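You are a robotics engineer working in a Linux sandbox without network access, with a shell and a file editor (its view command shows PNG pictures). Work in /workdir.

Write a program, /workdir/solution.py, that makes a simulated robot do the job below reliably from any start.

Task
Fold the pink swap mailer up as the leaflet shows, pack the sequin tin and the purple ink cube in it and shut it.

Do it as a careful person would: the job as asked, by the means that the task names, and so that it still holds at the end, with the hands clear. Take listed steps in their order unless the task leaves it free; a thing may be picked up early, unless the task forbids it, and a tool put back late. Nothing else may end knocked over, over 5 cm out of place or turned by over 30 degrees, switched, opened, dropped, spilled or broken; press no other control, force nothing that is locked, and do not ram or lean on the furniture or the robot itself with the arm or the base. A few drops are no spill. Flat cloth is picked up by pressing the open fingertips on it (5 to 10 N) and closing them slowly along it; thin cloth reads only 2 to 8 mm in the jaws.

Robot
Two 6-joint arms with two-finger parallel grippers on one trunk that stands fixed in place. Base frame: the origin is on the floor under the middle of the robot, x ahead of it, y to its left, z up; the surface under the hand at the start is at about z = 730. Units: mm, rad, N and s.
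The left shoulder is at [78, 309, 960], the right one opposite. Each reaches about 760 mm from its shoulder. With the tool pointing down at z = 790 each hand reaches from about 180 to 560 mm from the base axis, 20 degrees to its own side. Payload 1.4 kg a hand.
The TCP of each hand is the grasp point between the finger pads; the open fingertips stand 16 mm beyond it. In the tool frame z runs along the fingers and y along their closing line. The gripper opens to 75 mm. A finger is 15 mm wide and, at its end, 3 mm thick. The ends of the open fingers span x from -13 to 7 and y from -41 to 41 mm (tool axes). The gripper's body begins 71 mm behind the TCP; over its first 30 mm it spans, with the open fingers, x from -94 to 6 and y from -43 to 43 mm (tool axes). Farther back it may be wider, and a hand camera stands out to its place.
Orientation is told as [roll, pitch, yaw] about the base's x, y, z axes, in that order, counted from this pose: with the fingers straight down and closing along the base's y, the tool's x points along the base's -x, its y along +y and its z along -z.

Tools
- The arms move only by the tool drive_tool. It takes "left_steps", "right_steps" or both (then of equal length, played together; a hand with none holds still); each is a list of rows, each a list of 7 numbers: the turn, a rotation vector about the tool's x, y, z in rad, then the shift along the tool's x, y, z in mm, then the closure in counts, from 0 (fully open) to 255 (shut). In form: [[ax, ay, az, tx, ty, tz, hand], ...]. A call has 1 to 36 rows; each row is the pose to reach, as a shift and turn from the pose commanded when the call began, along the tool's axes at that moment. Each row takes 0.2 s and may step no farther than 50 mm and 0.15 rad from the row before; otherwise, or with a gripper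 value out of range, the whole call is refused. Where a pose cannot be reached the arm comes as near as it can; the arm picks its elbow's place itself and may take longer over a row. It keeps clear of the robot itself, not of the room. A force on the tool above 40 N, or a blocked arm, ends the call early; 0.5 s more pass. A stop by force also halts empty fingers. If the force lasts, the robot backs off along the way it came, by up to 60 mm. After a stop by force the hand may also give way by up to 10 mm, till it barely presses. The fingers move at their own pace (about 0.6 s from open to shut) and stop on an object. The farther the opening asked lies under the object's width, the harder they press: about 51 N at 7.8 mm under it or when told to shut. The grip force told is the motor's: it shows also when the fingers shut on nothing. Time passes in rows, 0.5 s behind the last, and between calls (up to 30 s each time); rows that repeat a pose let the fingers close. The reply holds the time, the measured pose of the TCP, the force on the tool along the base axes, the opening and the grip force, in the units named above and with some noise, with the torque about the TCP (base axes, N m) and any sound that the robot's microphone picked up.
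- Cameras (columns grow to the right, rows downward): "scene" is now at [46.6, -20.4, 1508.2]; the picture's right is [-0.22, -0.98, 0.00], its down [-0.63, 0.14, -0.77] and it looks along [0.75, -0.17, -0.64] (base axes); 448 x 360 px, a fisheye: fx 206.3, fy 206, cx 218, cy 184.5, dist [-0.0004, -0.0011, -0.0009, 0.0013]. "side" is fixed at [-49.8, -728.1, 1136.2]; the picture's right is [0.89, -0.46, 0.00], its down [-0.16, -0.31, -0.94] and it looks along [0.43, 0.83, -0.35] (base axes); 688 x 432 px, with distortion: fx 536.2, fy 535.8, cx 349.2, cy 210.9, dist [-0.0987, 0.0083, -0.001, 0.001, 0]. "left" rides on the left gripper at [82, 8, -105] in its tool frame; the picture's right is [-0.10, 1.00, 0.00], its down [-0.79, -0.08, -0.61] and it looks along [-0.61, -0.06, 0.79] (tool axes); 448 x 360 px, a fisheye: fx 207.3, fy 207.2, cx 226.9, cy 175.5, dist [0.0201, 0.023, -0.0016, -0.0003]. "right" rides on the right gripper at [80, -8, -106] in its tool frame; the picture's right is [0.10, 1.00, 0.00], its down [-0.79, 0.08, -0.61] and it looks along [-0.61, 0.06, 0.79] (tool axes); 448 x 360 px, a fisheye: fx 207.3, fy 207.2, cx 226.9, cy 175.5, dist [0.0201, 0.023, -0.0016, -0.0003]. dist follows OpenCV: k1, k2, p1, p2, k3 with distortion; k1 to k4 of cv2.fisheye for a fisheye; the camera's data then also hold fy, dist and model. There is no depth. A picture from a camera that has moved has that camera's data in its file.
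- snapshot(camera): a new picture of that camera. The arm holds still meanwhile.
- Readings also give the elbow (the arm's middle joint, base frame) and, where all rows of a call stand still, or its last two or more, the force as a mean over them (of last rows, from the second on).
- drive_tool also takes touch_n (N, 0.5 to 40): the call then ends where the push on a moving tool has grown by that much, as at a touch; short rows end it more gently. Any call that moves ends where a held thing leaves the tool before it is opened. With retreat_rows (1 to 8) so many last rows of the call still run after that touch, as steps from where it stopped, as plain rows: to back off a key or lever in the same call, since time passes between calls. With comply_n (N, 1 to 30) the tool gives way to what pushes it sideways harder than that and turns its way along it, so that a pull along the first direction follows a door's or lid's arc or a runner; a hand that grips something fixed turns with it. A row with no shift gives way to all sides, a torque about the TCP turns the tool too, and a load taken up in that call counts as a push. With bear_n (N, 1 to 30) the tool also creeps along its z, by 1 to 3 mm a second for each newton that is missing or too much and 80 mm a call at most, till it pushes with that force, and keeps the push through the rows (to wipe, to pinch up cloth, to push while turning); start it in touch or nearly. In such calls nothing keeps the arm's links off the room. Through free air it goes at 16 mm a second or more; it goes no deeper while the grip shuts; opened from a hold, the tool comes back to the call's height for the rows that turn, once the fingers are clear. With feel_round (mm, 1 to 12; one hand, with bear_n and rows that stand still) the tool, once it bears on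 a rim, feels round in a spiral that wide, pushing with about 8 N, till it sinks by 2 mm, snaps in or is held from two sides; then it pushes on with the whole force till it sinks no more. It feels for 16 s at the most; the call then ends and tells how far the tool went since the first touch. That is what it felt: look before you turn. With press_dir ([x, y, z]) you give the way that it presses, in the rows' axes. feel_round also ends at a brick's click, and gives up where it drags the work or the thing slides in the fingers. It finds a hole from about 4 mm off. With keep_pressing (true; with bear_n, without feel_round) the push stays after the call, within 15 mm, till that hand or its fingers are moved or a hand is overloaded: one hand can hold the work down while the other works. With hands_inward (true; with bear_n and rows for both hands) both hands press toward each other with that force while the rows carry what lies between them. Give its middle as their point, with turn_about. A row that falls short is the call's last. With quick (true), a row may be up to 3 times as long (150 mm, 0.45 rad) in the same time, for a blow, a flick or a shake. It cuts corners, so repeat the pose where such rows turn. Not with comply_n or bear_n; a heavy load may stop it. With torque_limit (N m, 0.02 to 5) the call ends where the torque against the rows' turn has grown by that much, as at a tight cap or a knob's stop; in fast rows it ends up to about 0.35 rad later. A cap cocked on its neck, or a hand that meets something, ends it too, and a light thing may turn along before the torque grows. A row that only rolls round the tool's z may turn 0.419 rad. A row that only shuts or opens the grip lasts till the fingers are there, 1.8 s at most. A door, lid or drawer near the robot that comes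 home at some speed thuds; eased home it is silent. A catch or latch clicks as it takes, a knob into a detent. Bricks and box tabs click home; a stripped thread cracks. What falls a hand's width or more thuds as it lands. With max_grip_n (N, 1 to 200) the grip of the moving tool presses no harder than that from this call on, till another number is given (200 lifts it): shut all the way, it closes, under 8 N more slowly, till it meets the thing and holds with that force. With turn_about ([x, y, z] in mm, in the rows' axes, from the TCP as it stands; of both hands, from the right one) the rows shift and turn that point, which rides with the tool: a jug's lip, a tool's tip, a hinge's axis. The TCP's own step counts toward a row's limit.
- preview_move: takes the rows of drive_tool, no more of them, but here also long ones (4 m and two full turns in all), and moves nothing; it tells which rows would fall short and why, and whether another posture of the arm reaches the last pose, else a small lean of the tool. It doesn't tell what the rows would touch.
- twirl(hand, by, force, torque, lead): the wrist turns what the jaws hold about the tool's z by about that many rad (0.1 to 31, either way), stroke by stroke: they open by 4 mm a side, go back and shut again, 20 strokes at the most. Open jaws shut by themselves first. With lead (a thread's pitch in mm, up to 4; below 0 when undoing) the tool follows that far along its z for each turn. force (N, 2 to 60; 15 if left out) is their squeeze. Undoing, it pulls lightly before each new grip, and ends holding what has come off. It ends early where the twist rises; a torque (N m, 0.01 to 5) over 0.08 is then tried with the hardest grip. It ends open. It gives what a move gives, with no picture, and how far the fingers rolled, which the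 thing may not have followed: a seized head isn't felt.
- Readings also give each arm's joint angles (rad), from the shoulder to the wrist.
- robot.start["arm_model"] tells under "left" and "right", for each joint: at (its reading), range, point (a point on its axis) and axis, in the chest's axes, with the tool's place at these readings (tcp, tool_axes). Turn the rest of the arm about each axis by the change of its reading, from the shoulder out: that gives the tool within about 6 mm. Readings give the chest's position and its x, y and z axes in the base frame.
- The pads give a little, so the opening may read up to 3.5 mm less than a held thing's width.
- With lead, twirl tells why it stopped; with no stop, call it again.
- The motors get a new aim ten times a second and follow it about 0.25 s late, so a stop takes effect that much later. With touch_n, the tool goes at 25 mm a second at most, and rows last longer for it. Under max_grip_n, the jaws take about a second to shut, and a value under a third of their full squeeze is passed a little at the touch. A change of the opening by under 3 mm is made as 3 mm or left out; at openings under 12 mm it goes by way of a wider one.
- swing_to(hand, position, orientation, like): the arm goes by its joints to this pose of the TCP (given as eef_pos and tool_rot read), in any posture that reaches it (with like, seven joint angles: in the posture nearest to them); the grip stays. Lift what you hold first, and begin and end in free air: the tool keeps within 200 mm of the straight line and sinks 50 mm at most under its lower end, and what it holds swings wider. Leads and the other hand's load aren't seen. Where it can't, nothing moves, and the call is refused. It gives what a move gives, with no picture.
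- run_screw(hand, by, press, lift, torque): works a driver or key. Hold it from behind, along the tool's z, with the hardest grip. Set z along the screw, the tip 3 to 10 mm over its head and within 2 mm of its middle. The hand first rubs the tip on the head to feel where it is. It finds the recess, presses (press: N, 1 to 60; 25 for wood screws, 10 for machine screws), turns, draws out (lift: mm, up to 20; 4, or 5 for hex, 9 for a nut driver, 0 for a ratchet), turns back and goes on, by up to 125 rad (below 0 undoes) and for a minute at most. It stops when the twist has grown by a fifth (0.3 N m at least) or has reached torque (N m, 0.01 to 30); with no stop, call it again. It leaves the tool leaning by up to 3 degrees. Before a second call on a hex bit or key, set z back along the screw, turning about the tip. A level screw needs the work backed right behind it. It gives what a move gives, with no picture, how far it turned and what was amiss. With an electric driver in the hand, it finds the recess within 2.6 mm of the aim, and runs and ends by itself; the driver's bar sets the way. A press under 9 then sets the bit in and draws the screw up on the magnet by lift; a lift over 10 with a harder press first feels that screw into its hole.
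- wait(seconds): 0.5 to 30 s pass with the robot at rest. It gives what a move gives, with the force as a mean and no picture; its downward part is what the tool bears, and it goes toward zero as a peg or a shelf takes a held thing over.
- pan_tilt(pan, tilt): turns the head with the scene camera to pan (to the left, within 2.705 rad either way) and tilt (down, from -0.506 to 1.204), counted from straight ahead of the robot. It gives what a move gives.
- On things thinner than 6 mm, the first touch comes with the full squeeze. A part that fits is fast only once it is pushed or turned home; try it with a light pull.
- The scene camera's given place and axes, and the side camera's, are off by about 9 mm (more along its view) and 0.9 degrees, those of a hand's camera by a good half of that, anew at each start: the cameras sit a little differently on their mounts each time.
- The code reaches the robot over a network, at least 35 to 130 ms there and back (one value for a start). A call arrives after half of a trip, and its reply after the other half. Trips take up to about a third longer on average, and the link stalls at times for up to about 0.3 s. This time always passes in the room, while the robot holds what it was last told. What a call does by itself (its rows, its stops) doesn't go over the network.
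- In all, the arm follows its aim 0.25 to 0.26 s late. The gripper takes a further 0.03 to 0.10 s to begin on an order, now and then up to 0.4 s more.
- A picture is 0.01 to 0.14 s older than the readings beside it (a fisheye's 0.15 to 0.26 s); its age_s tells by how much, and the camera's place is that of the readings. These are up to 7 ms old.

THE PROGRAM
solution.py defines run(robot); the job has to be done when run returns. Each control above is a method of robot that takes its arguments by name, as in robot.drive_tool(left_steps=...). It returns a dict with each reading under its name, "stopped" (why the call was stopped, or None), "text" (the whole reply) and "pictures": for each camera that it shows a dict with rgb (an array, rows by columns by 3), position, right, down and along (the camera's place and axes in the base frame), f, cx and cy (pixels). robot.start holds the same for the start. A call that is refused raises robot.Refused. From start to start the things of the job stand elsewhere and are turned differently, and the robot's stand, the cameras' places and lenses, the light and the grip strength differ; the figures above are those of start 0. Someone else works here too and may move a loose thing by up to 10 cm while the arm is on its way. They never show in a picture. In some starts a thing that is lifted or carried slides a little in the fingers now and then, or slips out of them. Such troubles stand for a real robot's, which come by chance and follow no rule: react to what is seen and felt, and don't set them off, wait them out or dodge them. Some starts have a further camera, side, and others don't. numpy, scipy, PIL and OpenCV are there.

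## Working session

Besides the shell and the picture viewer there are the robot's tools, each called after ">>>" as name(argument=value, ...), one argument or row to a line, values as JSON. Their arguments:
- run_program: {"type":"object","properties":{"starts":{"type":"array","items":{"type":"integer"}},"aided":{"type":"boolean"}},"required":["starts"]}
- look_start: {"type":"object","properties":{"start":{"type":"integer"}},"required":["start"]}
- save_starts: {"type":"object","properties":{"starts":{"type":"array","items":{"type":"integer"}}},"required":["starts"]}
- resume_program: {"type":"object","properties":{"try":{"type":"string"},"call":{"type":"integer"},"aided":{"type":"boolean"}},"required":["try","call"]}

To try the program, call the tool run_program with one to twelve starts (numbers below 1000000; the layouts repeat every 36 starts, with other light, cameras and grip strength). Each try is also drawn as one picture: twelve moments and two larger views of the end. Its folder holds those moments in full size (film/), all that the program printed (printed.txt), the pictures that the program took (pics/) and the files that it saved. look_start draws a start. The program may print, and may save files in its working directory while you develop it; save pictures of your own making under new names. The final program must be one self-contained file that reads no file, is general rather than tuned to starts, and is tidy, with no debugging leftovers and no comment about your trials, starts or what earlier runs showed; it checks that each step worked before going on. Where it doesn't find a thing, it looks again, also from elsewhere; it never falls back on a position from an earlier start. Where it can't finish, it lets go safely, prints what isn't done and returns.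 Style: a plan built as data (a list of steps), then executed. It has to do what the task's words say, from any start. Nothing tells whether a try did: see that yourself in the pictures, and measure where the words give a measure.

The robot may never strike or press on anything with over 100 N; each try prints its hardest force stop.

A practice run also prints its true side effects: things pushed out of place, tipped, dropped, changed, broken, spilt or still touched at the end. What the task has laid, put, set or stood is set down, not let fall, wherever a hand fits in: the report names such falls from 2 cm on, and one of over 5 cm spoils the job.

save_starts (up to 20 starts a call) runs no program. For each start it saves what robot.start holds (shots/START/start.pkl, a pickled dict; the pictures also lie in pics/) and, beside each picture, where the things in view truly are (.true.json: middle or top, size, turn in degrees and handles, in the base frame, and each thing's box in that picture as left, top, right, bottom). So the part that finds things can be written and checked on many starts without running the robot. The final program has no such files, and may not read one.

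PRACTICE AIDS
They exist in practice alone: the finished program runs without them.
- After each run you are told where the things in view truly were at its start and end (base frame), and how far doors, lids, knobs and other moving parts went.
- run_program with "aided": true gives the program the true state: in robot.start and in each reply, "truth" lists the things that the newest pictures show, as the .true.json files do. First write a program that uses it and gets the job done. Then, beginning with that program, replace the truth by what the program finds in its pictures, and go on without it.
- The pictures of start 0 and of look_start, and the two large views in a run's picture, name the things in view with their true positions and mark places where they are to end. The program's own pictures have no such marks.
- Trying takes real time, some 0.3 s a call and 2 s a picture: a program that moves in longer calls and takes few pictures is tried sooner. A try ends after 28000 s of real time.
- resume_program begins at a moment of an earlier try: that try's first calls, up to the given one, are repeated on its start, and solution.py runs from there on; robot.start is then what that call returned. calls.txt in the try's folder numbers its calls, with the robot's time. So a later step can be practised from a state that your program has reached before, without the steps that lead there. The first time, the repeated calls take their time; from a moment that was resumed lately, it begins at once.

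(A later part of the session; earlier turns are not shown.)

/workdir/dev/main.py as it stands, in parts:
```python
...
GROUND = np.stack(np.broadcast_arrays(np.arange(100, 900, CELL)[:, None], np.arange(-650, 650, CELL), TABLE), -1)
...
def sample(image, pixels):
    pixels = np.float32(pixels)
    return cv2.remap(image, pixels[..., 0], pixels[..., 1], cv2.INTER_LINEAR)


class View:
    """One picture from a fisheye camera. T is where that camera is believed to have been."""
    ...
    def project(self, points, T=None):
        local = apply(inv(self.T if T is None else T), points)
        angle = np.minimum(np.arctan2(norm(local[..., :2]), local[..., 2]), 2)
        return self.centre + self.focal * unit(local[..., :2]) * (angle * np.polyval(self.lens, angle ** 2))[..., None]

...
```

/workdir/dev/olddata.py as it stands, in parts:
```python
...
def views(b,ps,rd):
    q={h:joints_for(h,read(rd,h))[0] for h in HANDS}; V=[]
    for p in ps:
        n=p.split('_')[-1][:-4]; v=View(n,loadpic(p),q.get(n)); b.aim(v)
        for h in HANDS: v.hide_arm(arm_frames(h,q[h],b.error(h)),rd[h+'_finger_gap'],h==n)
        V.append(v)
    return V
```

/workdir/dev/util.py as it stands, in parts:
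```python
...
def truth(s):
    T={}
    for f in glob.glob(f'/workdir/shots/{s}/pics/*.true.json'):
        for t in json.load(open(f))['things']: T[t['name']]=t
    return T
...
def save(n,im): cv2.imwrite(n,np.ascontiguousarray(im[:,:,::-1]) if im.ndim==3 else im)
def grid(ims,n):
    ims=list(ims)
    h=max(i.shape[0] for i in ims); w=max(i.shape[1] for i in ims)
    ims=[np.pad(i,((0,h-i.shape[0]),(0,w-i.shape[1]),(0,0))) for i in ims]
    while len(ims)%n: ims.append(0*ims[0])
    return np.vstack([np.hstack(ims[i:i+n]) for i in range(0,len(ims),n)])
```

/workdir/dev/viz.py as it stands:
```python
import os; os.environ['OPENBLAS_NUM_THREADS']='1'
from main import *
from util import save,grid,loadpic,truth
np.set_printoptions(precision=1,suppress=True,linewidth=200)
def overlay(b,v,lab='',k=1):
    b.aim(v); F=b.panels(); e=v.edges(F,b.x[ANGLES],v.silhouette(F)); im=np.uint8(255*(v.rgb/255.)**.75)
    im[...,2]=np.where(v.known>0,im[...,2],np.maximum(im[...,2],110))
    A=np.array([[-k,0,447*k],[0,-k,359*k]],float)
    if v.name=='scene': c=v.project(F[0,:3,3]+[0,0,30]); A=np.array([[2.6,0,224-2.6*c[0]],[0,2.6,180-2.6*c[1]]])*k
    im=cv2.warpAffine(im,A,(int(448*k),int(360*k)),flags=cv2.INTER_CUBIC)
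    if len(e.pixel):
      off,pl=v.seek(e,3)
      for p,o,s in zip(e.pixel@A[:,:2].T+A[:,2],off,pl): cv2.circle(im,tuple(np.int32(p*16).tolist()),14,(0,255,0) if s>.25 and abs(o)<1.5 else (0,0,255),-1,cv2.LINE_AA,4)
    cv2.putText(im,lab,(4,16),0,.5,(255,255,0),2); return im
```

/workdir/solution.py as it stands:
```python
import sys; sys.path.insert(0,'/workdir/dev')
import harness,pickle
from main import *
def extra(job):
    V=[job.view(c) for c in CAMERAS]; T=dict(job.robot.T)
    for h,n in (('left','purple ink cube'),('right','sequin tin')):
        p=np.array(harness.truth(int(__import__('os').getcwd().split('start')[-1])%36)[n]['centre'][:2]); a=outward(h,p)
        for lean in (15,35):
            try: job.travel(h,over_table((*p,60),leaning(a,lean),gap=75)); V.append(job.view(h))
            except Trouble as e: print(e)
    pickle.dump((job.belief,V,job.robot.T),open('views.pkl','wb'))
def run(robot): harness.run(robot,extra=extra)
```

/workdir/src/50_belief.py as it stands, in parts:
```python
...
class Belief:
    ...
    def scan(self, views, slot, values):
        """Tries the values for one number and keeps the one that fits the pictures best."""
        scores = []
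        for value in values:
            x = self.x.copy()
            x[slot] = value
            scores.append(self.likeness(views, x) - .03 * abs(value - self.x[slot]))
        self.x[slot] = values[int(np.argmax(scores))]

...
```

```bash
cd /workdir/runs && for r in 036 037 038 039 047 048; do echo "#### $r"; cat ${r}_start8/solution.py | grep -v '^import\|^from'; echo "--out"; cut -c1-190 ${r}_start8/printed.txt | head -24; done
```

```text
#### 036
cs=lambda a:np.array((np.cos(np.radians(a)),np.sin(np.radians(a))))
def run(robot):
    R=Rig(robot,8,('027_start8',43))
    R.drag([0,170],[0,-70],(385,-50,18)); R.B=boxT(dict(yaw=5,centre=[386,-40,0])); R.snap('left','right'); R.ck('flat')
    Q=lambda x,y,z,f=0:R.b([x,y,z],70,38,f=(0,0,-f))
    P=lambda y,z,f=(0,0,0),t=2:R.b([0,y,z],-90,t,90,tp=(1.25,18.4,16),f=f)
    R.move(left=[P(246,30)],right=[Q(0,62,40)],gl=128,gr=255)
    R.move(right=[Q(0,62,3),Q(0,62,3,20)],v=60)
    R.move(left=[P(246,12),P(246,0),P(246,0,(0,0,-3)),P(240.5,0,(0,-4,-3))],v=40,log=True)
    def A(a,N=4,T=.45,r=141):
        c,s=cs(a); return P(240.4-r+r*c,r*s,(0,-N*c-T*s,-N*s+T*c))
    R.move(left=[A(a) for a in (0,3,10,20,30,40,48)],v=100,log=True); R.snap('left','right')
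    R.move(left=[A(48,0,0),A(45,0,0,160),P(255,70)],df=9); R.snap('left','right')
    def G(hinge,a,d=10,p=0): return R.b([0,*(hinge+d*cs(a)+[0,.75])],-90,90-a,90,f=(0,*p*cs(a+8)))
    h=np.array([99,0])+99.5*cs(10)
    R.move(left=[G(h+[45,10],35)],gl=85)
    R.move(left=[G(h+[30,1],35),G(h+[0,1],35)],v=50,log=True); R.snap('left')
    R.move(gl=255,hold=4,log=True); R.snap('left','right'); R.ck('tuck')
    R.move(right=[Q(0,62,3),Q(0,62,20),Q(0,-70,20),Q(0,-70,3),Q(0,-70,3,20)],v=80)
    def C(f,b,l,t,p=0): return G(np.array([-51,0])+102*cs(f)+48*cs(f+b)+99.5*cs(f+b+l),f+b+l+t,p=p)
    R.move(left=[C(5,12,12,10),C(30,8,5,0,2),C(45,8,5,0,3),C(58,8,3,0,4)],log=True); R.snap('left','right')
    R.move(left=[C(45,10,8,0),C(30,20,8,0),C(10,30,8,0)],log=True)
    R.move(right=[Q(0,-70,3),Q(0,-60,40)],left=[C(5,30,8,0),C(0,35,8,0)]); R.snap('left','right')
    R.move(right=[Q(0,-15,20),Q(0,-15,3),Q(0,-15,3,20)],v=80)
    R.move(left=[C(0,55,12,0,3),C(0,72,12,-5,4),C(0,88,12,-12,4)],log=True); R.snap('left','right')
    R.move(left=[C(0,70,10,-5),C(0,45,10,0)],log=True)
    R.move(gl=100,hold=2); T=R.aim('left'); R.move(left=[T@pose([0,0,-60],np.eye(3))]); R.snap('left','right')
--out
47  ([383.0, -41.0, 731.0], 1.0, 0) 
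CK flat 47
  l aim [  0.  240.5  -0. ] dev [ 0.9 -2.2  0. ] [-1.1 -0.2 -0.2] F [-1.2  3.8  1.4] gap 37.5
  l aim [  0.  193.7 104.8] dev [  2.2 -14.   -8.9] [-3.2 -0.4 -0.3] F [ 0.   0.1 -0.4] gap 37.0
53  ([383.0, -41.0, 731.0], 1.0, 0) L=3
56  ([383.0, -41.0, 731.0], 1.0, 0) L=3
  l aim [ -0.  205.2  24.8] dev [-0.6  2.3 -2. ] [ 0.5 -0.1  0.2] F [ 1.3  0.2 -0.4] gap 50.0
59  ([383.0, -41.0, 731.0], 1.0, 0) L=6
  l aim [ -0.  205.2  24.8] dev [-0.9  0.9 -0.7] [-0.2  0.4  0.5] F [0.6 2.  0. ] gap 1.0
62  ([383.0, -41.0, 731.0], 1.0, 0) L=10 TF=24
CK tuck 62
  l aim [ -0.   61.8 233.3] dev [1.2 1.3 0. ] [-0.4 -0.3  0.1] F [-2.7  0.3 -5.7] gap 1.0
66  ([383.0, -66.0, 775.0], 0.0, 60) BW=3 FW=59 L=5
  l aim [  0.  159.5 130.7] dev [-2.8  7.1  2.3] [1.3 0.2 0.5] F [1.6 1.3 1.8] gap 1.0
70  ([384.0, -76.0, 740.0], 0.0, 10) BW=6 FW=16 L=24 TF=2
Traceback (most recent call last):
  File "solution.py", line 27, in run
    R.move(left=[C(0,55,12,0,3),C(0,72,12,-5,4),C(0,88,12,-12,4)],log=True); R.snap('left','right')
    ~~~~~~^^^^^^^^^^^^^^^^^^^^^^^^^^^^^^^^^^^^^^^^^^^^^^^^^^^^^^^^^^^^^^^^^
  File "/workdir/dev/exp.py", line 50, in move
#### 037
cs=lambda a:np.array((np.cos(np.radians(a)),np.sin(np.radians(a))))
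def run(robot):
    R=Rig(robot,8,('036_start8',70)); R.B=boxT(dict(yaw=0,centre=[395,-10,0]))
    Q=lambda x,y,z,f=0:R.b([x,y,z],70,38,f=(0,0,-f))
    def G(hinge,a,d=10,p=0): return R.b([0,*(hinge+d*cs(a)+[0,.75])],-90,90-a,90,f=(0,*p*cs(a+8)))
    def C(f,b,l,t,p=0): return G(np.array([-51,0])+102*cs(f)+48*cs(f+b)+99.5*cs(f+b+l),f+b+l+t,p=p)
    R.move(left=[C(0,5,15,15)]); R.snap('right')
    R.move(right=[Q(0,10,30),Q(0,10,3),Q(0,10,3,20)],v=80)
    R.move(left=[C(0,30,12,0,2),C(0,55,12,0,3),C(0,72,12,-5,4),C(0,88,12,-12,4)],log=True); R.snap('left','right')
    R.move(left=[C(0,70,10,-5),C(0,45,10,0)],log=True)
    R.move(gl=100,hold=2); T=R.aim('left'); R.move(left=[T@pose([0,0,-60],np.eye(3))]); R.snap('left','right'); R.ck('back')
    def F(w,r,off=0,x=68,lean=None,f=(0,0,0)):
        c,s=cs(w); return R.b([x,-51-r*c,r*s+1],90,90-w if lean is None else lean,-90,tp=(1.25,off,16),f=f)
    R.move(right=[Q(0,10,3),Q(0,0,50),F(25,80,-15,lean=55)]); R.move(gr=153,gl=255)
    R.move(right=[F(2,58,-15,lean=55),F(4,33,-15,lean=55)],v=40); R.snap('right')
    R.move(right=[F(35,24)],gr=255,hold=3,v=30,log=True); R.snap('right')
    def S(w,r=38,off=3,lean=45,k=1):
        c,s=cs(w); F=k*(20+.75*w)/r; return R.b([58,51+r*c+off*s,r*s-off*c+1],-90,lean,90,f=(0,-F*s,F*c))
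    R.move(left=[R.b([58,230,120],-90,55,90),R.b([58,215,20],-90,58,90),S(25,r=55,lean=58,k=0)]); R.snap('left','right')
    B=R.B
    for ws in ((45,60,80,95),(110,125,137),(145,)):
        R.move(left=[S(w,lean=np.interp(w,[60,130],[58,35])) for w in ws],right=[F(35,24,f=(0,2,-2)) for w in ws],log=True); R.snap('left','right'); R.B=B
    R.wait(20); R.snap('right'); R.B=B
    R.move(left=[S(120,k=.3),S(90,k=0),S(70,r=70,k=0,lean=55),R.b([58,200,60],-90,50,90)],right=[F(35,24)]*4); R.snap('left','right'); R.ck('over')
--out
72  ([394.0, -12.0, 733.0], 0.0, 2) BW=3 FW=16 L=22 TF=10
  l aim [ -0.   35.8 156.7] dev [-1.5  8.2  0.6] [ 1.1  0.2 -0.2] F [-3.1  3.2 -5.1] gap 1.0
76  ([394.0, -12.0, 731.0], 0.0, 0) BW=80 FW=16 L=18 TF=-9
  l aim [  0.  147.7 124.4] dev [-0.9  0.7 -0.1] [ 0.3 -0.   0.1] F [ 0.5 -0.5  0. ] gap 1.0
81  ([394.0, -12.0, 731.0], 0.0, 0) BW=34 FW=16 L=18 TF=-1
CK back 81
85  ([394.0, -11.0, 731.0], 0.0, 0) BW=34 FW=17 L=18 TF=-1
  r aim [ 68.  -70.7  14.8] dev [ 1.6 -0.2  1.7] [ 0.5 -0.4  0.1] F [ 0.7 -0.4 -0.3] gap 1.5
87  ([395.0, -7.0, 732.0], 0.0, 1) BW=32 FW=33 L=17 TF=-1
90  ([395.0, -7.0, 732.0], 0.0, 1) BW=33 FW=33 L=17 TF=-1
  l aim [58.  50.7 39.1] dev [-1.5  4.6 -3.3] [0.3 0.4 0.5] F [ 0.   2.1 -0.3] gap 0.0
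  r aim [ 68.  -70.7  14.8] dev [0.6 0.2 0.3] [ 0.  -0.5  0.2] F [-0.5 -1.3  2.6] gap 1.5
93  ([395.0, -6.0, 746.0], 1.0, 18) BW=46 FW=52 L=17 TF=-1
  l aim [58.  25.3 29.1] dev [  0.1  22.8 -12.3] [3.7 0.5 1.2] F [-1.6  6.2  1.4] gap 0.0
  r aim [ 68.  -70.7  14.8] dev [ 1.8 -3.2  0. ] [-0.1 -0.3 -0.2] F [-0.7 -3.7  2.6] gap 1.5
96  ([397.0, -8.0, 743.0], 0.0, 13) BW=62 FW=47 L=18 TF=-1
  l aim [58.  21.6 25.3] dev [  0.2  27.4 -14.5] [4.9 0.4 1.1] F [-1.5  7.1  0.9] gap 0.0
  r aim [ 68.  -70.7  14.8] dev [ 2.1 -3.   0.3] [ 0.  -0.4 -0.2] F [ 0.4 -4.2  2.2] gap 1.5
99  ([397.0, -8.0, 739.0], 0.0, 9) BW=67 FW=43 L=18 TF=-1
101  ([397.0, -8.0, 739.0], 0.0, 9) BW=67 FW=43 L=18 TF=-1
104  ([397.0, -3.0, 732.0], 1.0, 1) BW=34 FW=32 L=18 RBE=1 TF=-1
CK over 104
#### 038
cs=lambda a:np.array((np.cos(np.radians(a)),np.sin(np.radians(a))))
def run(robot):
    R=Rig(robot,8,('037_start8',81))
    Q=lambda x,y,z,f=0:R.b([x,y,z],70,38,f=(0,0,-f))
    Q2=lambda x,y,z,f=0,g=0:R.b([x,y,z],90,52,-90,f=(0,g,-f))
    def S(w,r=38,off=3,lean=45,k=1):
        c,s=cs(w); F=k*(20+.75*w)/r; return R.b([58,51+r*c+off*s,r*s-off*c+1],-90,lean,90,f=(0,-F*s,F*c))
    R.move(right=[Q(0,10,3),Q(0,0,40),Q2(64,-40,20),Q2(64,-40,3),Q2(64,-40,3,12)],log=True); R.move(gl=255)
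    R.move(left=[R.b([58,230,120],-90,55,90),R.b([58,215,20],-90,58,90),S(25,r=55,lean=58,k=0)]); R.snap('left','right')
    B=R.B
    for ws in ((45,60,80,95),(110,125),(137,),(145,)):
        R.move(left=[S(w,lean=np.interp(w,[60,130],[58,35])) for w in ws],log=True); R.snap('left','right'); R.B=B
    R.wait(20); R.snap('right'); R.B=B
    R.move(left=[S(120,k=.3),S(90,k=0),S(70,r=70,k=0,lean=55),R.b([58,200,60],-90,50,90)]); R.snap('left','right'); R.ck('over')
--out
NEAR line 10 [146. 197.  99. 234.  -0.]
  r aim [ 64. -40.   3.] dev [-0.7 -2.5 -5.1] [-1.1  0.1 -0.2] F [ 1.  -0.9 12.5] gap 0.0
86  ([394.0, -12.0, 731.0], 0.0, 0) BW=34 FW=16 L=18 TF=-1
  l aim [58.  50.7 39.1] dev [-2.1  0.8 -2.3] [-0.3  0.2 -0.1] F [-1.8  2.2 -1.1] gap 0.0
89  ([394.0, -12.0, 731.0], 0.0, 0) BW=92 FW=16 L=18 TF=-1
  l aim [58.  31.7 33.8] dev [-0.8  2.3 -1.3] [ 0.5 -0.3 -0.3] F [-1.9  1.9  1.2] gap 0.0
92  ([394.0, -12.0, 731.0], 0.0, 0) BW=120 FW=16 L=18 TF=-1
  l aim [58.  25.3 29.1] dev [-0.7  1.2 -1.1] [ 0.  -0.6 -0.2] F [1.8 1.1 0. ] gap 0.0
95  ([394.0, -12.0, 731.0], 0.0, 0) BW=134 FW=16 L=18 TF=-1
  l aim [58.  21.6 25.3] dev [-1.2  2.5  0.2] [ 0.2 -0.1 -0.3] F [-2.2  2.5  2.7] gap 0.0
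98  ([394.0, -12.0, 731.0], 0.0, 0) BW=137 FW=16 L=13 LBE=-1 RBE=-1 TF=-1
100  ([394.0, -12.0, 731.0], 0.0, 0) BW=137 FW=16 L=13 LBE=-1 RBE=-1 TF=-1
103  ([394.0, -12.0, 731.0], 0.0, 0) BW=82 FW=16 L=16 LBE=-1 RBE=-1 TF=-1
CK over 103
#### 039
cs=lambda a:np.array((np.cos(np.radians(a)),np.sin(np.radians(a))))
def run(robot):
    R=Rig(robot,8,('038_start8',103))
    Q2=lambda x,y,z,f=0,g=0:R.b([x,y,z],90,52,-90,f=(0,g,-f))
    def F(w,r,off=0,x=68,lean=None,f=(0,0,0)):
        c,s=cs(w); return R.b([x,-51-r*c,r*s+1],90,90-w if lean is None else lean,-90,tp=(1.25,off,16),f=f)
    R.move(left=R.nat('left',[330,300,150],15))
    R.move(right=[Q2(64,-40,3),Q2(64,-50,40),F(25,80,-15,lean=55)]); R.move(gr=153)
    R.move(right=[F(2,58,-15,lean=55),F(4,33,-15,lean=55)],v=40)
    R.move(right=[F(35,24)],gr=255,hold=3,v=30)
    R.move(right=[F(w,24) for w in (55,75)])
    P=[F(80,24)]; B0=R.B; B1=boxT(dict(yaw=-78,centre=[440,0,0]))
    for t,w in zip((.15,.3,.45,.6,.6,.6,.8,1),(90,90,90,90,90,90,90,90)): R.B=lerp(B0,B1,t); P.append(F(w,24,f=(0,0,-1)))
    R.move(right=P,log=True,hold=20); R.move(right=[F(70,24),F(55,24)]); R.snap('right','left')
    R.move(gr=100,hold=2); T=R.aim('right'); R.move(right=[T@pose([0,0,-50],np.eye(3)),R.nat('right',[350,-200,120],20)]); R.snap('right','left')
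    def Hd(w,r,x=-60,al=35,gap=None,dz=0):
        c,s=cs(w); u=np.array([0,-c,s]); return R.o([x,-51-r*c,r*s+1+dz],np.array([0,s,c]),-u*cs(al)[0]+[cs(al)[1],0,0],gap=gap)
    R.move(left=[Hd(56,80,gap=40),Hd(56,24)]); R.snap('left')
    R.move(gl=255,hold=3); R.move(left=[Hd(75,24)]); R.B=boxT(dict(yaw=-90,centre=[440,0,0])); R.move(left=[Hd(89,24)],log=True); R.snap('left','right'); R.ck('B')
--out
NEAR line 10 [378. 121. 172. 238.   8.]
  r aim [ 68. -51.  25.] dev [-1.6 13.   5.3] [ 2.6  0.8 -0.3] F [0.1 1.1 3.5] gap 1.5
114  ([450.0, 0.0, 731.0], -78.0, 0) BW=78 FW=53 L=16 RBE=-1 ROW=1 TF=-1
118  ([449.0, 0.0, 731.0], -78.0, 0) FW=49 RBE=-1 ROW=1 TF=-1
120  ([449.0, 0.0, 731.0], -78.0, 0) BW=78 FW=49 L=16 LBE=-1 ROW=1 TF=-1
  l aim [-60.  -51.4  25. ] dev [-0.6  2.1  2.1] [ 1.  -0.1  0.3] F [-0.4 -0.8  0.9] gap 1.5
125  ([443.0, -2.0, 732.0], -90.0, 0) BW=76 FW=87 L=16 LBE=-1
CK B 125
#### 047
def run(robot):
    R=Rig(robot,8,('038_start8',95))
    def S(w,r=38,off=3,lean=45,k=1,F=None):
        c,s=cs(w); F=F or k*(20+.75*w)/r; return R.b([58,51+r*c+off*s,r*s-off*c+1],-90,lean,90,f=(0,-F*s,F*c))
    B=R.B
    R.move(left=[S(145,lean=35,F=4),S(152,lean=35,F=6)],log=True); R.snap('right'); R.B=B
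    R.move(left=[S(155,lean=35,F=9)],log=True); R.snap('right'); R.B=B
    R.move(left=[S(155,lean=35,F=12)],log=True); R.snap('right'); R.B=B
    R.wait(20); R.snap('right','left'); R.B=B
    R.move(left=[S(145,lean=35),S(120,k=.3),S(90,k=0),S(70,r=70,k=0,lean=55),R.b([58,200,60],-90,50,90)]); R.snap('left','right'); R.ck('over')
    R.wait(30); R.snap('right')
--out
  l aim [58.  18.9 21.5] dev [-0.8  4.8  2. ] [ 0.4 -0.4 -0.1] F [-2.1  3.5  5.4] gap 0.0
97  ([394.0, -12.0, 731.0], 0.0, 0) BW=140 FW=16 L=9 LBE=-5 RBE=-5 TF=-1
  l aim [58.  17.8 19.8] dev [-0.6  4.1  0.7] [ 0.5  0.  -0.1] F [-0.8  4.8  8.3] gap 0.0
99  ([394.0, -12.0, 731.0], 0.0, 0) BW=146 FW=16 L=1 LBE=-17 RBE=-17 TF=-1
  l aim [58.  17.8 19.8] dev [-0.6  2.4 -1.5] [ 0.5 -0.3 -0.1] F [ 1.8  4.9 10.5] gap 0.0
101  ([394.0, -12.0, 731.0], 0.0, 0) BW=150 FW=16 L=-4 LBE=-27 RBE=-27 TF=-1
104  ([394.0, -12.0, 731.0], 0.0, 0) BW=157 FW=16 L=-13 LBE=-58 RBE=-58 TF=-1
107  ([394.0, -12.0, 731.0], 0.0, 0) BW=95 FW=16 LBE=-32 RBE=-32 TF=-1
CK over 107
109  ([394.0, -12.0, 731.0], 0.0, 0) BW=94 FW=16 LBE=-32 RBE=-32 TF=-1
#### 048
def run(robot):
    R=Rig(robot,8,('047_start8',101))
    def S(w,r=38,off=3,lean=45,k=1,F=None):
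        c,s=cs(w); F=F or k*(20+.75*w)/r; return R.b([58,51+r*c+off*s,r*s-off*c+1],-90,lean,90,f=(0,-F*s,F*c))
    B=R.B
    R.move(left=[S(151,lean=35,F=6)],log=True); R.wait(12); R.snap('right'); R.B=B
    R.move(left=[S(145,lean=35),S(120,k=.3),S(90,k=0),S(70,r=70,k=0,lean=55),R.b([58,200,60],-90,50,90)]); R.snap('left','right')
    Q2=lambda x,y,z,f=0,g=0:R.b([x,y,z],90,52,-90,f=(0,g,-f))
    def F(w,r,off=0,x=68,lean=None,f=(0,0,0)):
        c,s=cs(w); return R.b([x,-51-r*c,r*s+1],90,90-w if lean is None else lean,-90,tp=(1.25,off,16),f=f)
    R.move(left=R.nat('left',[330,300,150],15))
    R.move(right=[Q2(64,-40,3),Q2(64,-50,40),F(25,80,-15,lean=55)]); R.move(gr=153)
    R.move(right=[F(2,58,-15,lean=55),F(4,33,-15,lean=55)],v=40)
    R.move(right=[F(35,24)],gr=255,hold=3,v=30)
    R.move(right=[F(w,24) for w in (55,75)])
    P=[F(80,24)]; B0=R.B; B1=boxT(dict(yaw=-70,centre=[430,0,0]))
    for t in (.15,.3,.45,.6,.8,1): R.B=lerp(B0,B1,t); P.append(F(90,24,f=(0,0,-1)))
    R.move(right=P,log=True,hold=20); R.move(right=[F(70,24),F(55,24)])
    R.move(gr=100,hold=2); T=R.aim('right'); R.move(right=[T@pose([0,0,-50],np.eye(3)),R.nat('right',[350,-200,120],20)]); R.snap('right','left')
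    R.move(left=[Hd(R,56,80,gap=40),Hd(R,56,24)])
    R.move(gl=255,hold=3); R.move(left=[Hd(R,75,24)]); R.B=boxT(dict(yaw=-90,centre=[430,0,0])); R.move(left=[Hd(R,90,24)],log=True); R.snap('left','right'); R.ck('B')
    ears(R,'right',88); R.ck('ears'); side(R,'right'); R.ck('side')
    R.move(right=[Side(R,1,78.5,16,0,50,0),Side(R,1,78.5,80,0,50,0)],v=60); R.snap('right','left')
--out
  l aim [58.  19.2 22. ] dev [-0.6  0.8 -2.3] [0.3 0.2 0.1] F [0.4 3.3 4.6] gap 0.0
104  ([394.0, -12.0, 731.0], 0.0, 0) BW=149 FW=16 L=-3 LBE=-29 RBE=-29 TF=-1
107  ([394.0, -12.0, 731.0], 0.0, 0) BW=89 FW=16 L=6 LBE=-13 RBE=-13 TF=-1
NEAR line 14 [378. 121. 172. 238.   8.]
  r aim [ 68. -51.  25.] dev [-0.1 16.9  7.2] [ 3.7  0.5 -0.2] F [0.4 0.2 3.4] gap 1.5
119  ([443.0, 5.0, 731.0], -70.0, 0) FW=47 LBE=-13 RBE=-13
  l aim [-60. -51.  25.] dev [0.9 2.7 3.4] [ 1.2 -0.  -0.1] F [-0.7 -2.2  0.5] gap 1.5
125  ([434.0, -3.0, 732.0], -90.0, 1) BW=82 FW=87 L=6 LBE=-13
CK B 125
  r aim [50.7 28.5 18.8] dev [-1.5  3.6  0.4] [0.7 0.7 0. ] F [0.  1.4 0.8] gap 0.0
128  ([434.0, -3.0, 732.0], -90.0, 1) BW=79 FW=87 L=6 RBE=146
130  ([434.0, -3.0, 732.0], -90.0, 1) BW=79 FW=87 LBE=-13
  r aim [ 52.  -27.1  18.8] dev [ 0.7 -3.9 -0.2] [-1.1  0.3 -0. ] F [ 0.5 -0.4 -0.1] gap 0.0
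134  ([434.0, -3.0, 732.0], -90.0, 1) FW=87 LBE=-13 RBE=80 RFE=83
CK ears 134
139  ([433.0, 0.0, 732.0], -90.0, 0) FW=88 LBE=-11 RBE=89 RFE=89 RIW=6 ROW=88 RWT=6
  r aim [54.  0. 48.] dev [-2.3 -2.8  0.3] [-0.8  0.7  0.4] F [ 0.7 -0.2  1.9] gap 33.0
141  ([433.0, 0.0, 732.0], -90.0, 0) BW=80 FW=88 L=6 RBE=94 RFE=89 RIW=21 ROW=90 RWT=73
  r aim [82.  0. 22.] dev [-1.6  0.8  3.4] [0.1 0.1 0.2] F [0.4 0.4 2.4] gap 22.2
143  ([434.0, 1.0, 731.0], -90.0, 0) BW=81 FW=88 RBE=93 RFE=89 RIW=68 ROW=90 RWT=79
  r aim [82.  0. 16.] dev [-0.9  0.6  2.8] [-0.1 -0.1 -0. ] F [ 0.4 -0.   1.3] gap 13.5
145  ([434.0, 1.0, 731.0], -90.0, 0) BW=82 FW=88 RBE=91 RFE=89 RIW=86 ROW=90 RWT=80
  r aim [78.5 -0.  16. ] dev [-1.5  1.8  2.7] [ 0.2 -0.  -0.2] F [ 0.3 -0.   3.3] gap 6.0
147  ([435.0, 1.0, 731.0], -90.0, 0) BW=82 FW=88 RBE=89 RFE=89 RIW=108 ROW=89 RWT=71
```

```bash
cd /workdir/runs && for r in 049 051 052 053 056 057 058; do echo "#### $r"; cat ${r}_start8/solution.py | grep -v '^import\|^from'; echo "--out"; grep -v ' aim ' ${r}_start8/printed.txt | cut -c1-150 | sed 's/\.0//g' | head -14; done
```

```text
#### 049
def run(robot):
    R=Rig(robot,8,('048_start8',134)); h='right'
    N=lambda x,y,z,f=0:R.b([x,y,z],180,52,-105,f=(0,-f,0))
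    R.move(right=[R.b([170,30,60],172,48,-105),R.b([160,90,28],172,50,-105),N(74,85,28)])
    R.move(right=[N(74,58,28),N(74,52,28,1.5)],v=40,hold=3,log=True); R.snap(*H)
    R.move(right=[N(74,60,28),N(74,85,28),R.b([160,90,28],172,50,-105),R.b([170,30,60],172,48,-90),R.b([170,-20,50],170,40)],v=60); R.snap(*H)
    side(R,'right'); R.ck('side')
    R.move(right=[Side(R,1,78.5,16,0,50,0),Side(R,1,78.5,80,0,50,0)],v=60); R.snap('right','left')
--out
138  ([429, -2, 731], -91, 0) BW=92 FW=88 RBE=80 RFE=83
141  ([430, -2, 731], -91, 0) FW=88 LBE=-13 RBE=80 RFE=83
146  ([432, -1, 731], -90, 0) FW=88 LBE=-13 RBE=89 RFE=89 RIW=6 ROW=89 RWT=6
148  ([432, -1, 731], -90, 0) BW=83 FW=88 L=7 RBE=89 RFE=89 RIW=10 ROW=90 RWT=86
150  ([433, -1, 731], -90, 0) BW=84 FW=88 L=6 RBE=89 RFE=89 RIW=48 ROW=90 RWT=94
152  ([433, 0, 731], -90, 0) BW=84 FW=88 RBE=90 RFE=89 RIW=68 ROW=90 RWT=94
154  ([433, 0, 731], -90, 0) BW=84 FW=88 RBE=90 RFE=90 RIW=83 ROW=90 RWT=84
CK side 154
157  ([433, -1, 731], -90, 0) FW=88 L=6 RBE=83 RFE=86 RIW=42 ROW=51 RWT=51
#### 051
def run(robot):
    R=Rig(robot,8,('050_start8',156)); h='right'
    S=lambda *a,**k:Side(R,1,*a,y=0,**k); B=R.B
    def see(): R.snap(h); R.B=B; print('grip',R.r['right_grip_force'],R.r['right_finger_gap'])
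    for f in (6,12,18):
        R.move(right=[S(78.5,5,0,3,0,f=(0,-f))],hold=5,log=True); see()
    R.move(right=[S(78.5,5,0,3,0)]); see()
    R.move(right=[S(78.5,8,0,50,0),S(78.5,80,0,50,0)],v=60,max_grip_n=200); R.snap('right','left')
--out
158  ([434, 1, 731], -90, 0) BW=84 FW=88 LBE=-13 RFE=89 RIW=101 ROW=89 RWT=79
grip 6.8 6.2
SOUND {'heard': 'click'}
160  ([434, 1, 731], -90, 0) BW=85 FW=88 LBE=-13 RFE=89 RIW=92 ROW=89 RWT=88
grip 7.3 6.2
162  ([434, 1, 731], -90, 0) BW=86 FW=88 LBE=-13 RFE=89 RIW=92 ROW=89 RWT=88
grip 6.2 6.2
164  ([433, 0, 731], -90, 0) BW=86 FW=88 LBE=-13 RFE=89 RIW=92 ROW=89 RWT=88
grip 6.7 6.2
167  ([434, 0, 731], -90, 0) FW=88 L=2 LBE=-13 RBE=89 RFE=89 RIW=91 ROW=89 RWT=87
#### 052
def run(robot):
    R=Rig(robot,8,('051_start8',164))
    R.move(right=[Side(R,1,78.5,5,0,3,0,y=0)],max_grip_n=200,hold=4)
    R.move(left=[Hd(R,88,24,gap=25),Hd(R,88,75,x=-90,gap=25)]); R.snap('left')
    ears(R,'left',86); R.ck('ears'); side(R,'left'); R.ck('side')
    R.move(left=[Side(R,-1,78.5,8,0,30,0,y=0),Side(R,-1,78.5,70,0,30,0,y=-35)],v=60,max_grip_n=200); R.snap('right','left','side')
--out
167  ([433, 0, 731], -90, 0) BW=86 FW=88 RBE=89 RFE=89 RIW=92 ROW=89 RWT=88
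170  ([433, 0, 731], -90, 0) BW=86 FW=88 LBE=147 RBE=89 RFE=89 RIW=92 ROW=89 RWT=88
172  ([433, 0, 731], -90, 0) BW=86 FW=88 L=2 RFE=89 RIW=92 ROW=89 RWT=88
176  ([433, 0, 731], -90, 0) BW=86 FW=88 LBE=81 LFE=83 RFE=89 RIW=92 ROW=89 RWT=88
CK ears 176
181  ([434, -1, 737], -90, 0) FW=88 LBE=90 LFE=90 LIW=5 LOW=90 LWT=7 RBE=89 RFE=89 RIW=92 ROW=89 RWT=88
183  ([436, -10, 734], -92, 2) FW=88 LBE=89 LFE=89 LIW=9 LOW=89 LWT=92 RBE=89 RFE=89 RIW=92 ROW=89 RWT=87
185  ([434, -7, 734], -91, 2) BW=86 FW=88 LBE=89 LFE=89 LIW=53 LOW=88 LWT=100 RBE=89 RFE=89 RIW=92 ROW=89 RWT=87
187  ([434, -8, 734], -91, 2) FW=88 LBE=89 LFE=89 LIW=107 LOW=90 LWT=72 RBE=89 RFE=89 RIW=92 ROW=89 RWT=87
SOUND {'heard': 'click'}
189  ([434, -8, 734], -91, 2) BW=87 FW=88 LBE=89 LFE=89 LIW=90 LOW=90 LWT=90 RBE=89 RFE=89 RIW=92 ROW=89 RWT=87
CK side 190
194  ([434, -6, 734], -91, 1) BW=87 FW=88 LBE=89 LFE=89 LIW=90 LOW=89 LWT=89 RBE=89 RFE=89 RIW=92 ROW=89 RWT=87
#### 053
def run(robot):
    R=Rig(robot,8,('052_start8',194)); R.B=boxT(dict(yaw=-90,centre=[420,0,0]))
    R.move(right=[Side(R,1,78.5,5,0,3,0,y=0,f=(0,-3)),Side(R,1,78.5,5,0,3,0,y=0)],left=[R.b([-130,-30,150],60,25)]*2)
    R.move(right=[Side(R,1,78.5,8,0,30,0,y=0),Side(R,1,78.5,70,0,30,0,y=-35)],v=60); R.snap(*H)
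    wing(R,'right'); wing(R,'left'); R.ck('wings')
    def TG(a,t,gap,r=14,f=(0,0,0)): return R.o(LidP(a,0,99.5)+np.r_[0,r*cs(a+t)],np.r_[0,cs(a+t+90)],np.r_[-.45,-cs(a+t)],gap=gap,f=f)
    R.move(left=[R.b([-170,-20,130],20,40)]); B=R.B
    R.move(right=[TG(90,0,40,60),TG(90,0,40)]); R.move(right=[TG(90,0,0)],hold=3)
    R.move(right=[TG(90-t/6,t,0,f=(0,-.5,-2)) for t in (20,45,70,90)],hold=10,log=True); R.snap(*H); R.B=B
    R.move(right=[TG(85,70,0),TG(88,55,0),TG(88,55,30),TG(88,55,30,70)]); R.snap(*H); R.ck('tuck')
--out
198  ([425, -1, 731], -89, 0) BW=89 FW=89 L=4 LFE=89 LOW=89 LWT=89 RFE=89 RIW=92 ROW=89 RWT=87 TF=-1
202  ([426, 0, 734], -89, 3) BW=89 FW=89 L=4 LIW=90 LOW=89 LWT=89 RFE=89 RIW=92 ROW=89 RWT=87
205  ([425, -1, 738], -89, 7) BW=89 L=9 LBE=89 LIW=90 LWT=89 RFE=89 RIW=92 RLW=162 ROW=89 RWT=87
209  ([427, -1, 731], -89, 0) BW=89 FW=89 L=7 LBE=89 LIW=90 LOW=89 LWT=89 RFE=89 RIW=92 RLW=94 ROW=89 RWT=87
213  ([427, -1, 736], -89, 5) BW=89 FW=89 L=6 LIW=90 LOW=89 LWT=89 RIW=92 RLW=94 ROW=89 RWT=87
216  ([427, 0, 735], -90, 5) BW=89 L=6 LFE=89 LIW=90 LLW=162 LOW=89 LWT=89 RBE=89 RIW=92 RLW=94 RWT=86
220  ([428, -1, 731], -89, 0) BW=89 FW=89 L=7 LIW=90 LLW=95 LOW=89 LWT=89 RIW=92 RLW=94 ROW=89 RWT=86
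CK wings 220
226  ([433, -1, 754], -90, 27) BW=89 FW=89 L=22 LIW=90 LLW=95 LOW=89 LWT=89 RFE=89 RIW=92 RLW=94 ROW=89 RWT=86 TF=79
229  ([461, 1, 731], -89, 0) BW=89 FW=89 L=10 LIW=90 LLW=95 LOW=89 LWT=89 RFE=89 RIW=92 RLW=94 ROW=89 RWT=87 TF=42
CK tuck 229
#### 056
def run(robot):
    R=Rig(robot,8,('053_start8',220)); B=R.B
    def see(*c): R.snap(*(c or H)); R.B=B
    R.move(left=[R.b([-170,-20,130],20,40)])
    R.move(left=[Hd(R,89,80,x=-100,al=45,gap=30),Hd(R,89,32,x=-55,al=45,gap=30)],right=[TG(R,7,0,40,60,x=45),TG(R,7,0,40)])
    R.move(left=[Hd(R,89,32,x=-55,al=45,gap=0)],right=[TG(R,7,0,0)],hold=3)
    P=[TG(R,l,t,0,k=1) for l,t in ((0,20),(-10,50),(-20,80),(-35,110),(-50,132))]
    R.move(right=P,left=[Hd(R,89,32,x=-55,al=45,f=(0,-1,-3))]*5,hold=3,log=True); R.wait(10); see()
    R.move(right=[TG(R,-25,95,0),TG(R,0,76,0),TG(R,0,76,24),TG(R,0,76,24,60,x=45)],left=[Hd(R,89,32,x=-55,al=45)]*4); see()
    R.ck('tuck')
    R.move(left=[Hd(R,89,32,x=-55,al=45,gap=30),Hd(R,89,80,x=-110,al=45,gap=30)]); R.snap('right'); B=R.B
    R.move(left=[R.b([-170,40,70],5,48,90),Stop(R,-130,80,40)],gl=255)
    l=R.ang.get('L',-10)
    R.move(right=[St(R,l,30,70,70,20),St(R,l,30,40,70,5),St(R,l,60,32,65,0)]); see('right')
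    R.ck('over')
--out
227  ([432, -1, 731], -89, 0) BW=87 FW=88 L=-42 LBE=89 LFE=89 LIW=84 LLW=94 LOW=89 LWT=94 RBE=89 RIW=92 RLW=94 ROW=89 RWT=87 TF=127
230  ([431, -2, 731], -90, 0) BW=89 FW=88 L=-15 LBE=89 LFE=89 LIW=84 LLW=94 LOW=89 LWT=94 RIW=92 RLW=94 ROW=89 RWT=86 TF=75
CK tuck 230
232  ([429, 4, 731], -91, 0) BW=89 FW=89 L=-15 LFE=89 LIW=84 LLW=94 LOW=89 LWT=94 RIW=92 RLW=94 ROW=89 RWT=86 TF=75
235  ([429, 4, 731], -91, 0) BW=89 FW=89 L=-15 LIW=84 LLW=94 LOW=89 LWT=94 RIW=92 RLW=94 ROW=89 RWT=86 TF=75
CK over 235
#### 057
def run(robot):
    R=Rig(robot,8,('056_start8',230)); B=R.B
    def see(*c): R.snap(*(c or H)); R.B=B
    l=-15
    R.move(right=[St(R,l,30,70,70,20),St(R,l,30,40,70,5),St(R,l,60,32,60,0)])
    R.move(right=[St(R,l,76,32,50,0),St(R,-5,90,32,42,0,M=25),St(R,5,105,32,36,0,M=50)],v=40,log=True); see('right')
    R.ck('strad')
    R.move(right=[St(R,25,105,28,35,0,M=50),St(R,45,105,25,34,5,M=50)],v=40,log=True); see('right')
    R.move(left=[Hd(R,89,32,x=-55,al=45,gap=16),Hd(R,89,70,x=-120,al=45,gap=16)]); see('right')
    R.move(left=[R.b([-170,40,70],5,48,90),Stop(R,-130,80,40),Stop(R,20,75,30),Stop(R,20,59,30)],gl=255)
    R.move(right=[St(R,60,115,25,33,20,M=60)],left=Stop(R,20,58,30,1.5),v=40,log=True); see()
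    R.move(right=[St(R,72,115,25,33,31,M=60)],v=30,log=True); see()
    R.move(right=[Sr(R,73,62,18,F=.7),Sr(R,88,66,18,F=1)],left=[Stop(R,20,60,30)]*2,v=30,log=True); see()
    if R.ang.get('L',90)<70: return
    R.move(right=[Sr(R,91,66,18,d=20,F=4)],left=[Stop(R,0,75,30)],v=30,log=True); see('right')
    R.move(right=[Sr(R,91,66,18,d=20,F=12)],v=30,log=True); see('right')
    R.move(right=[Sr(R,91,66,18,d=20),Sr(R,91,66,18,d=20)+pose([0,0,70],np.eye(3))-np.eye(4)],v=50); see('right'); R.wait(30); see('right')
--out
233  ([430, -1, 731], -89, 0) BW=90 FW=88 L=6 LIW=84 LLW=94 LOW=89 LWT=94 RIW=92 RLW=94 ROW=89 RWT=86 TF=106
CK strad 233
235  ([430, -1, 731], -89, 0) BW=90 FW=88 L=27 LIW=84 LLW=94 LOW=89 LWT=94 RIW=92 RLW=94 ROW=89 RWT=86 TF=122
237  ([428, 6, 731], -94, 0) BW=90 FW=89 L=24 LIW=84 LLW=94 LOW=89 LWT=94 RIW=92 RLW=94 ROW=89 RWT=86 TF=126
241  ([428, 5, 731], -93, 0) BW=91 FW=89 L=31 LIW=84 LLW=95 LWT=94 RFE=89 RIW=92 RLW=94 ROW=89 RWT=87 TF=135
244  ([427, 5, 731], -93, 0) BW=91 FW=89 L=34 LIW=84 LWT=94 RBE=89 RFE=89 RIW=92 RLW=94 ROW=89 RWT=86 TF=133
247  ([405, 8, 732], -106, 2) BW=91 FW=89 L=27 LIW=84 LLW=103 RBE=89 RFE=89 RIW=92 RLW=94 ROW=89 RWT=86 TF=78
#### 058
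def run(robot):
    R=Rig(robot,8,('057_start8',233))
    def S(l,t,r,gap,psi):
        T=St(R,l,t,r,gap,psi,x=0); T.f=R.B[:3,:3]@np.r_[0,-.5*cs(89+l)+.5*cs(179+l)]; return T
    R.move(left=[Hd(R,89,32,x=-55,al=45,gap=16),Hd(R,89,62,x=-60,al=45,gap=16),Hd(R,89,80,x=-130,al=45,gap=16)]); R.snap('right')
    R.move(left=[R.b([-170,-20,70],10,48)],gl=255)
    f=0
    for a in ((25,115,28,32,0),(45,115,27,32,8),(60,115,26,32,22),(73,115,25,32,33)):
        T=S(*a); f0=T.f.copy(); T.f=T.f+f
        R.move(right=T,v=40,log=True); R.servo('right'); f=R.f['right']-f0; R.rep('right'); R.snap('right')
    R.ck('in')
    R.move(right=[Sr(R,73,62,18,F=.7,x=0),Sr(R,88,66,18,F=1,x=0)],v=30,log=True); R.snap(*H)
    if R.ang.get('L',90)<70: return
    R.move(right=[Sr(R,91,66,18,d=20,F=4,x=0)],v=30,log=True); R.snap('right')
    R.move(right=[Sr(R,91,66,18,d=20,F=12,x=0)],v=30,log=True); R.snap('right')
    R.move(right=[Sr(R,91,66,18,d=20,x=0),Sr(R,91,66,18,d=20)+pose([0,0,70],np.eye(3))-np.eye(4)],v=50); R.snap('right'); R.wait(30); R.snap(*H)
--out
235  ([431, -1, 731], -90, 0) BW=90 FW=89 L=5 LIW=84 LLW=94 LOW=89 LWT=94 RIW=92 RLW=94 ROW=89 RWT=86 TF=105
238  ([437, 17, 731], -91, 0) BW=90 FW=89 L=21 LIW=84 LLW=94 LOW=89 LWT=94 RIW=92 RLW=94 ROW=89 RWT=86 TF=108
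241  ([441, 32, 731], -92, 0) BW=91 FW=89 L=41 LIW=84 LLW=94 LOW=89 LWT=94 RIW=92 RLW=94 ROW=89 RWT=86 TF=112
245  ([448, 46, 731], -93, 0) BW=91 FW=89 L=59 LLW=94 LOW=89 LWT=94 RIW=92 RLW=94 ROW=89 RWT=86 TF=107
249  ([459, 61, 731], -94, 0) BW=91 FW=89 L=67 LLW=94 LOW=89 LWT=94 RIW=92 RLW=94 ROW=89 RWT=86 TF=102
CK in 249
252  ([460, 73, 731], -96, 0) BW=91 FW=89 L=77 LLW=94 LOW=89 LWT=94 RIW=92 RLW=94 ROW=89 RWT=86 TF=99
254  ([447, 73, 731], -102, 0) BW=91 FW=89 L=90 LIW=84 LLW=94 LOW=89 LWT=94 RIW=92 RLW=94 ROW=89 RWT=86 TF=88
256  ([444, 73, 731], -103, 0) BW=91 FW=88 L=90 LIW=84 LLW=94 LOW=89 LWT=94 RIW=92 RLW=94 ROW=89 RWT=86 TF=88
258  ([436, 82, 731], -97, 0) BW=91 FW=88 L=90 LIW=84 LLW=94 LOW=89 LWT=94 RIW=92 RLW=94 ROW=89 RWT=86 TF=88
261  ([436, 82, 731], -97, 0) BW=91 FW=88 L=90 LIW=84 LLW=94 LOW=89 LWT=94 RIW=92 RLW=94 ROW=89 RWT=86 TF=88
```

```bash
cd /workdir/dev && cat > /tmp/a.py <<'E'
import sys; sys.path.insert(0,'/workdir/dev')
from viz import *
import pickle
b,V,T=pickle.load(open('/workdir/runs/059_start27/views.pkl','rb'))
save('/tmp/a.jpg',grid([v.rgb if v.name=='scene' else v.rgb[::-1,::-1] for v in V],4))
for k,t in T.items():
    if 'now' not in t: print(k,{a:b for a,b in t.items() if a in('centre','top','size','yaw')})
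E
python3 /tmp/a.py; python3 - <<'E'
import sys; sys.path.insert(0,'/workdir/dev')
from util import *
for s in range(36):
    T=truth(s); f=lambda n:(np.array(T[n].get('centre',T[n].get('top'))[:2]).astype(int).tolist() if n in T else None)
    print(s,f('pink swap mailer'),int(T['pink swap mailer']['yaw']),'tin',f('sequin tin'),'cube',f('purple ink cube'),*[f'{k[:8]} {f(k)}' for k in T if 'leaf' in k])
E
```

```text
pink swap mailer {'centre': [518.0, -6.0, 731.0], 'size': [161.0, 102.0, 2.0], 'yaw': 136.0}
sequin tin {'centre': [459.0, -359.0, 739.0], 'size': [48.0, 48.0, 18.0], 'yaw': -91.0}
pink swap mailer inside {'top': [515.0, -9.0, 732.0], 'size': [122.0, 76.0], 'yaw': 136.0}
purple ink cube {'centre': [519.0, 186.0, 739.0], 'size': [33.0, 33.0, 19.0], 'yaw': -39.0}
teal pennant {'centre': [482.0, 485.0, 738.0], 'size': [16.0, 18.0, 6.0], 'yaw': -90.0}
purple pennant {'centre': [552.0, 460.0, 738.0], 'size': [16.0, 18.0, 6.0], 'yaw': -90.0}
pink pennant {'centre': [482.0, 585.0, 738.0], 'size': [16.0, 18.0, 6.0], 'yaw': -90.0}
yellow pennant {'centre': [552.0, 535.0, 738.0], 'size': [16.0, 18.0, 6.0], 'yaw': -90.0}
beige release board {'centre': [587.0, 532.0, 732.0], 'size': [235.0, 290.0, 5.0], 'yaw': -90.0}
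letter r sticker {'centre': [622.0, 485.0, 738.0], 'size': [17.0, 24.0, 6.0], 'yaw': -90.0}
0 [412, -37] 48 tin [276, -311] cube [468, 210]
1 [507, -92] -25 tin [376, -281] cube [418, 294]
2 [389, 27] -57 tin [431, -280] cube [520, 297]
3 [379, 140] 154 tin [322, -252] cube [318, 309]
4 [432, -82] -164 tin [594, -280] cube [531, 227]
5 [443, -74] 110 tin [592, -319] cube [372, 326]
6 [353, 10] -96 tin [315, -257] cube [566, 202]
7 [407, -99] -94 tin [412, -331] cube [425, 238]
8 [347, 42] -96 tin [397, -184] cube [545, 195]
9 [413, -225] 50 tin [302, -431] cube [421, 53]
10 [479, 41] -123 tin [473, -222] cube [463, 285]
11 [296, -14] -94 tin [311, -447] cube [434, 153]
12 [358, 24] 166 tin [263, -312] cube [332, 199]
13 [463, 81] -170 tin [418, -357] cube [461, 333]
14 [483, -137] 16 tin [368, -401] cube [448, 166]
15 [472, -73] -46 tin [572, -296] cube [463, 195]
16 [358, 77] -49 tin [513, -121] cube [470, 389]
17 [419, -7] 128 tin [319, -336] cube [452, 266]
18 [376, 54] -42 tin [362, -210] cube [563, 340]
19 [464, 28] -105 tin [441, -297] cube [373, 219]
20 [384, -64] 5 tin [437, -279] cube [452, 303]
21 [360, -2] -112 tin [254, -206] cube [271, 240]
22 [404, 33] 125 tin [404, -267] cube [458, 327]
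23 [477, -35] -21 tin [533, -250] cube [419, 236]
24 [556, -187] 51 tin [635, -370] cube [453, 155]
25 [363, 35] -172 tin [439, -299] cube [401, 377]
26 [462, -137] -116 tin [380, -430] cube [427, 117]
27 [518, -6] 136 tin [459, -359] cube [519, 186]
28 [439, 38] 100 tin [486, -278] cube [502, 332]
29 [465, -80] -84 tin [578, -253] cube [473, 266]
30 [407, 107] 179 tin [422, -187] cube [591, 332]
31 [434, -27] -83 tin [434, -237] cube [526, 233]
32 [444, -66] -74 tin [469, -313] cube [486, 201]
33 [441, 79] -64 tin [379, -125] cube [391, 367]
34 [487, -36] -65 tin [611, -303] cube [337, 223]
35 [433, 102] -23 tin [421, -61] cube [417, 389]
```

View /tmp/a.jpg

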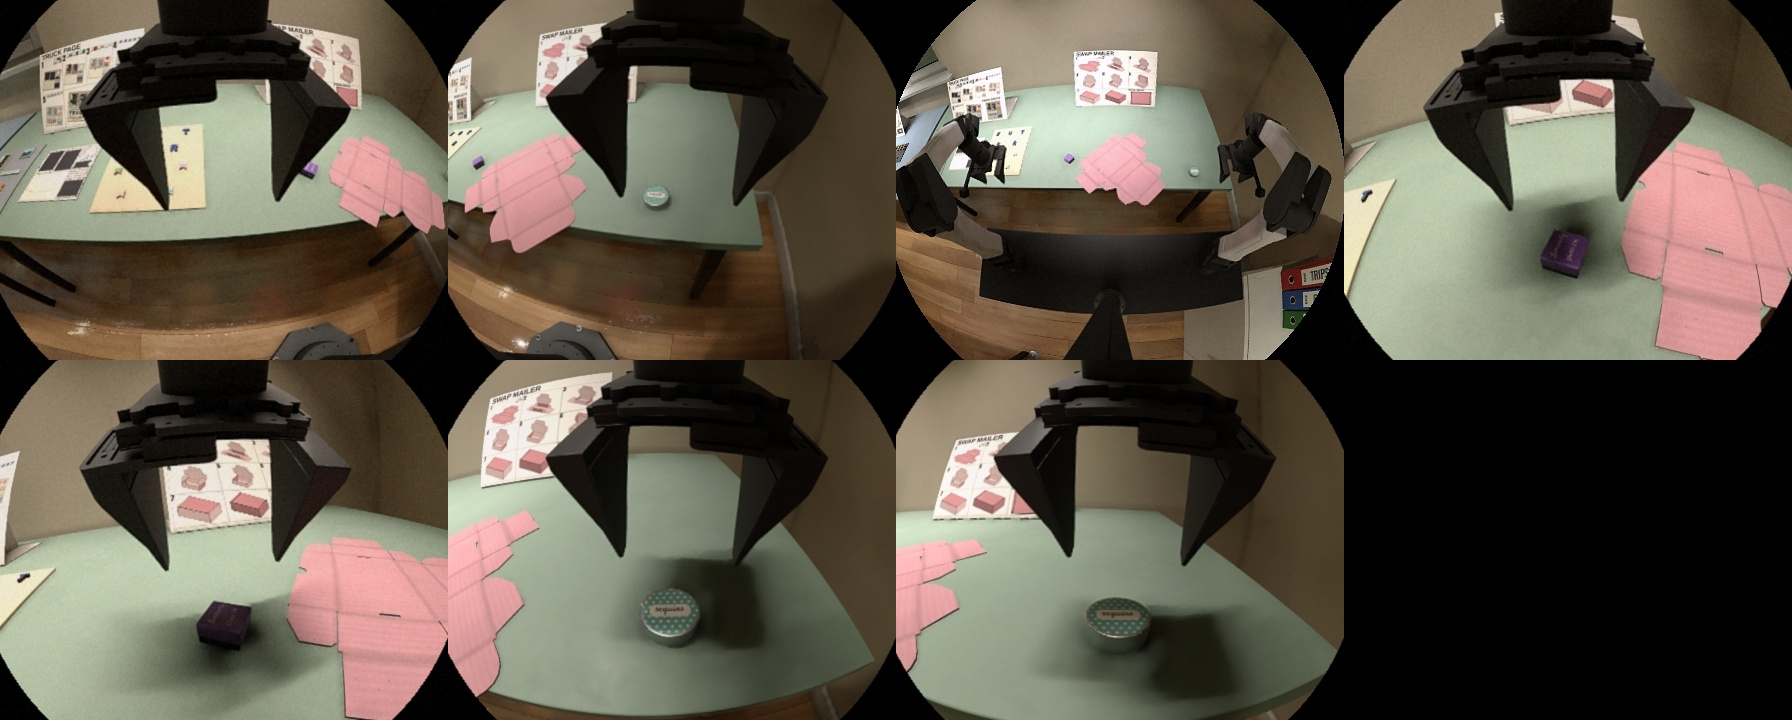

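```bash
cd /workdir/dev && cat > /tmp/a.py <<'E'
import sys; sys.path.insert(0,'/workdir/dev')
from viz import *
import pickle
ims=[]
for s in range(36):
    st=pickle.load(open(f'/workdir/shots/{s}/start.pkl','rb')); v=View('scene',st['pictures']['scene'])
    im=sample(v.rgb,v.project(GROUND))[::-1,::-1].copy()
    im=cv2.resize(im,None,fx=1.25,fy=1.25)
    for x in (300,400,500,600,700):
        for y in (-400,-200,0,200,400): cv2.circle(im,(int((645-y)/4),int((895-x)/4)),1,(255,0,0) if x!=400 else (0,0,255),-1)
    cv2.putText(im,str(s),(4,16),0,.6,(255,255,0),2); ims.append(im)
save('/tmp/a.jpg',grid(ims,6))
E
python3 /tmp/a.py
```

```text
(no output)
```

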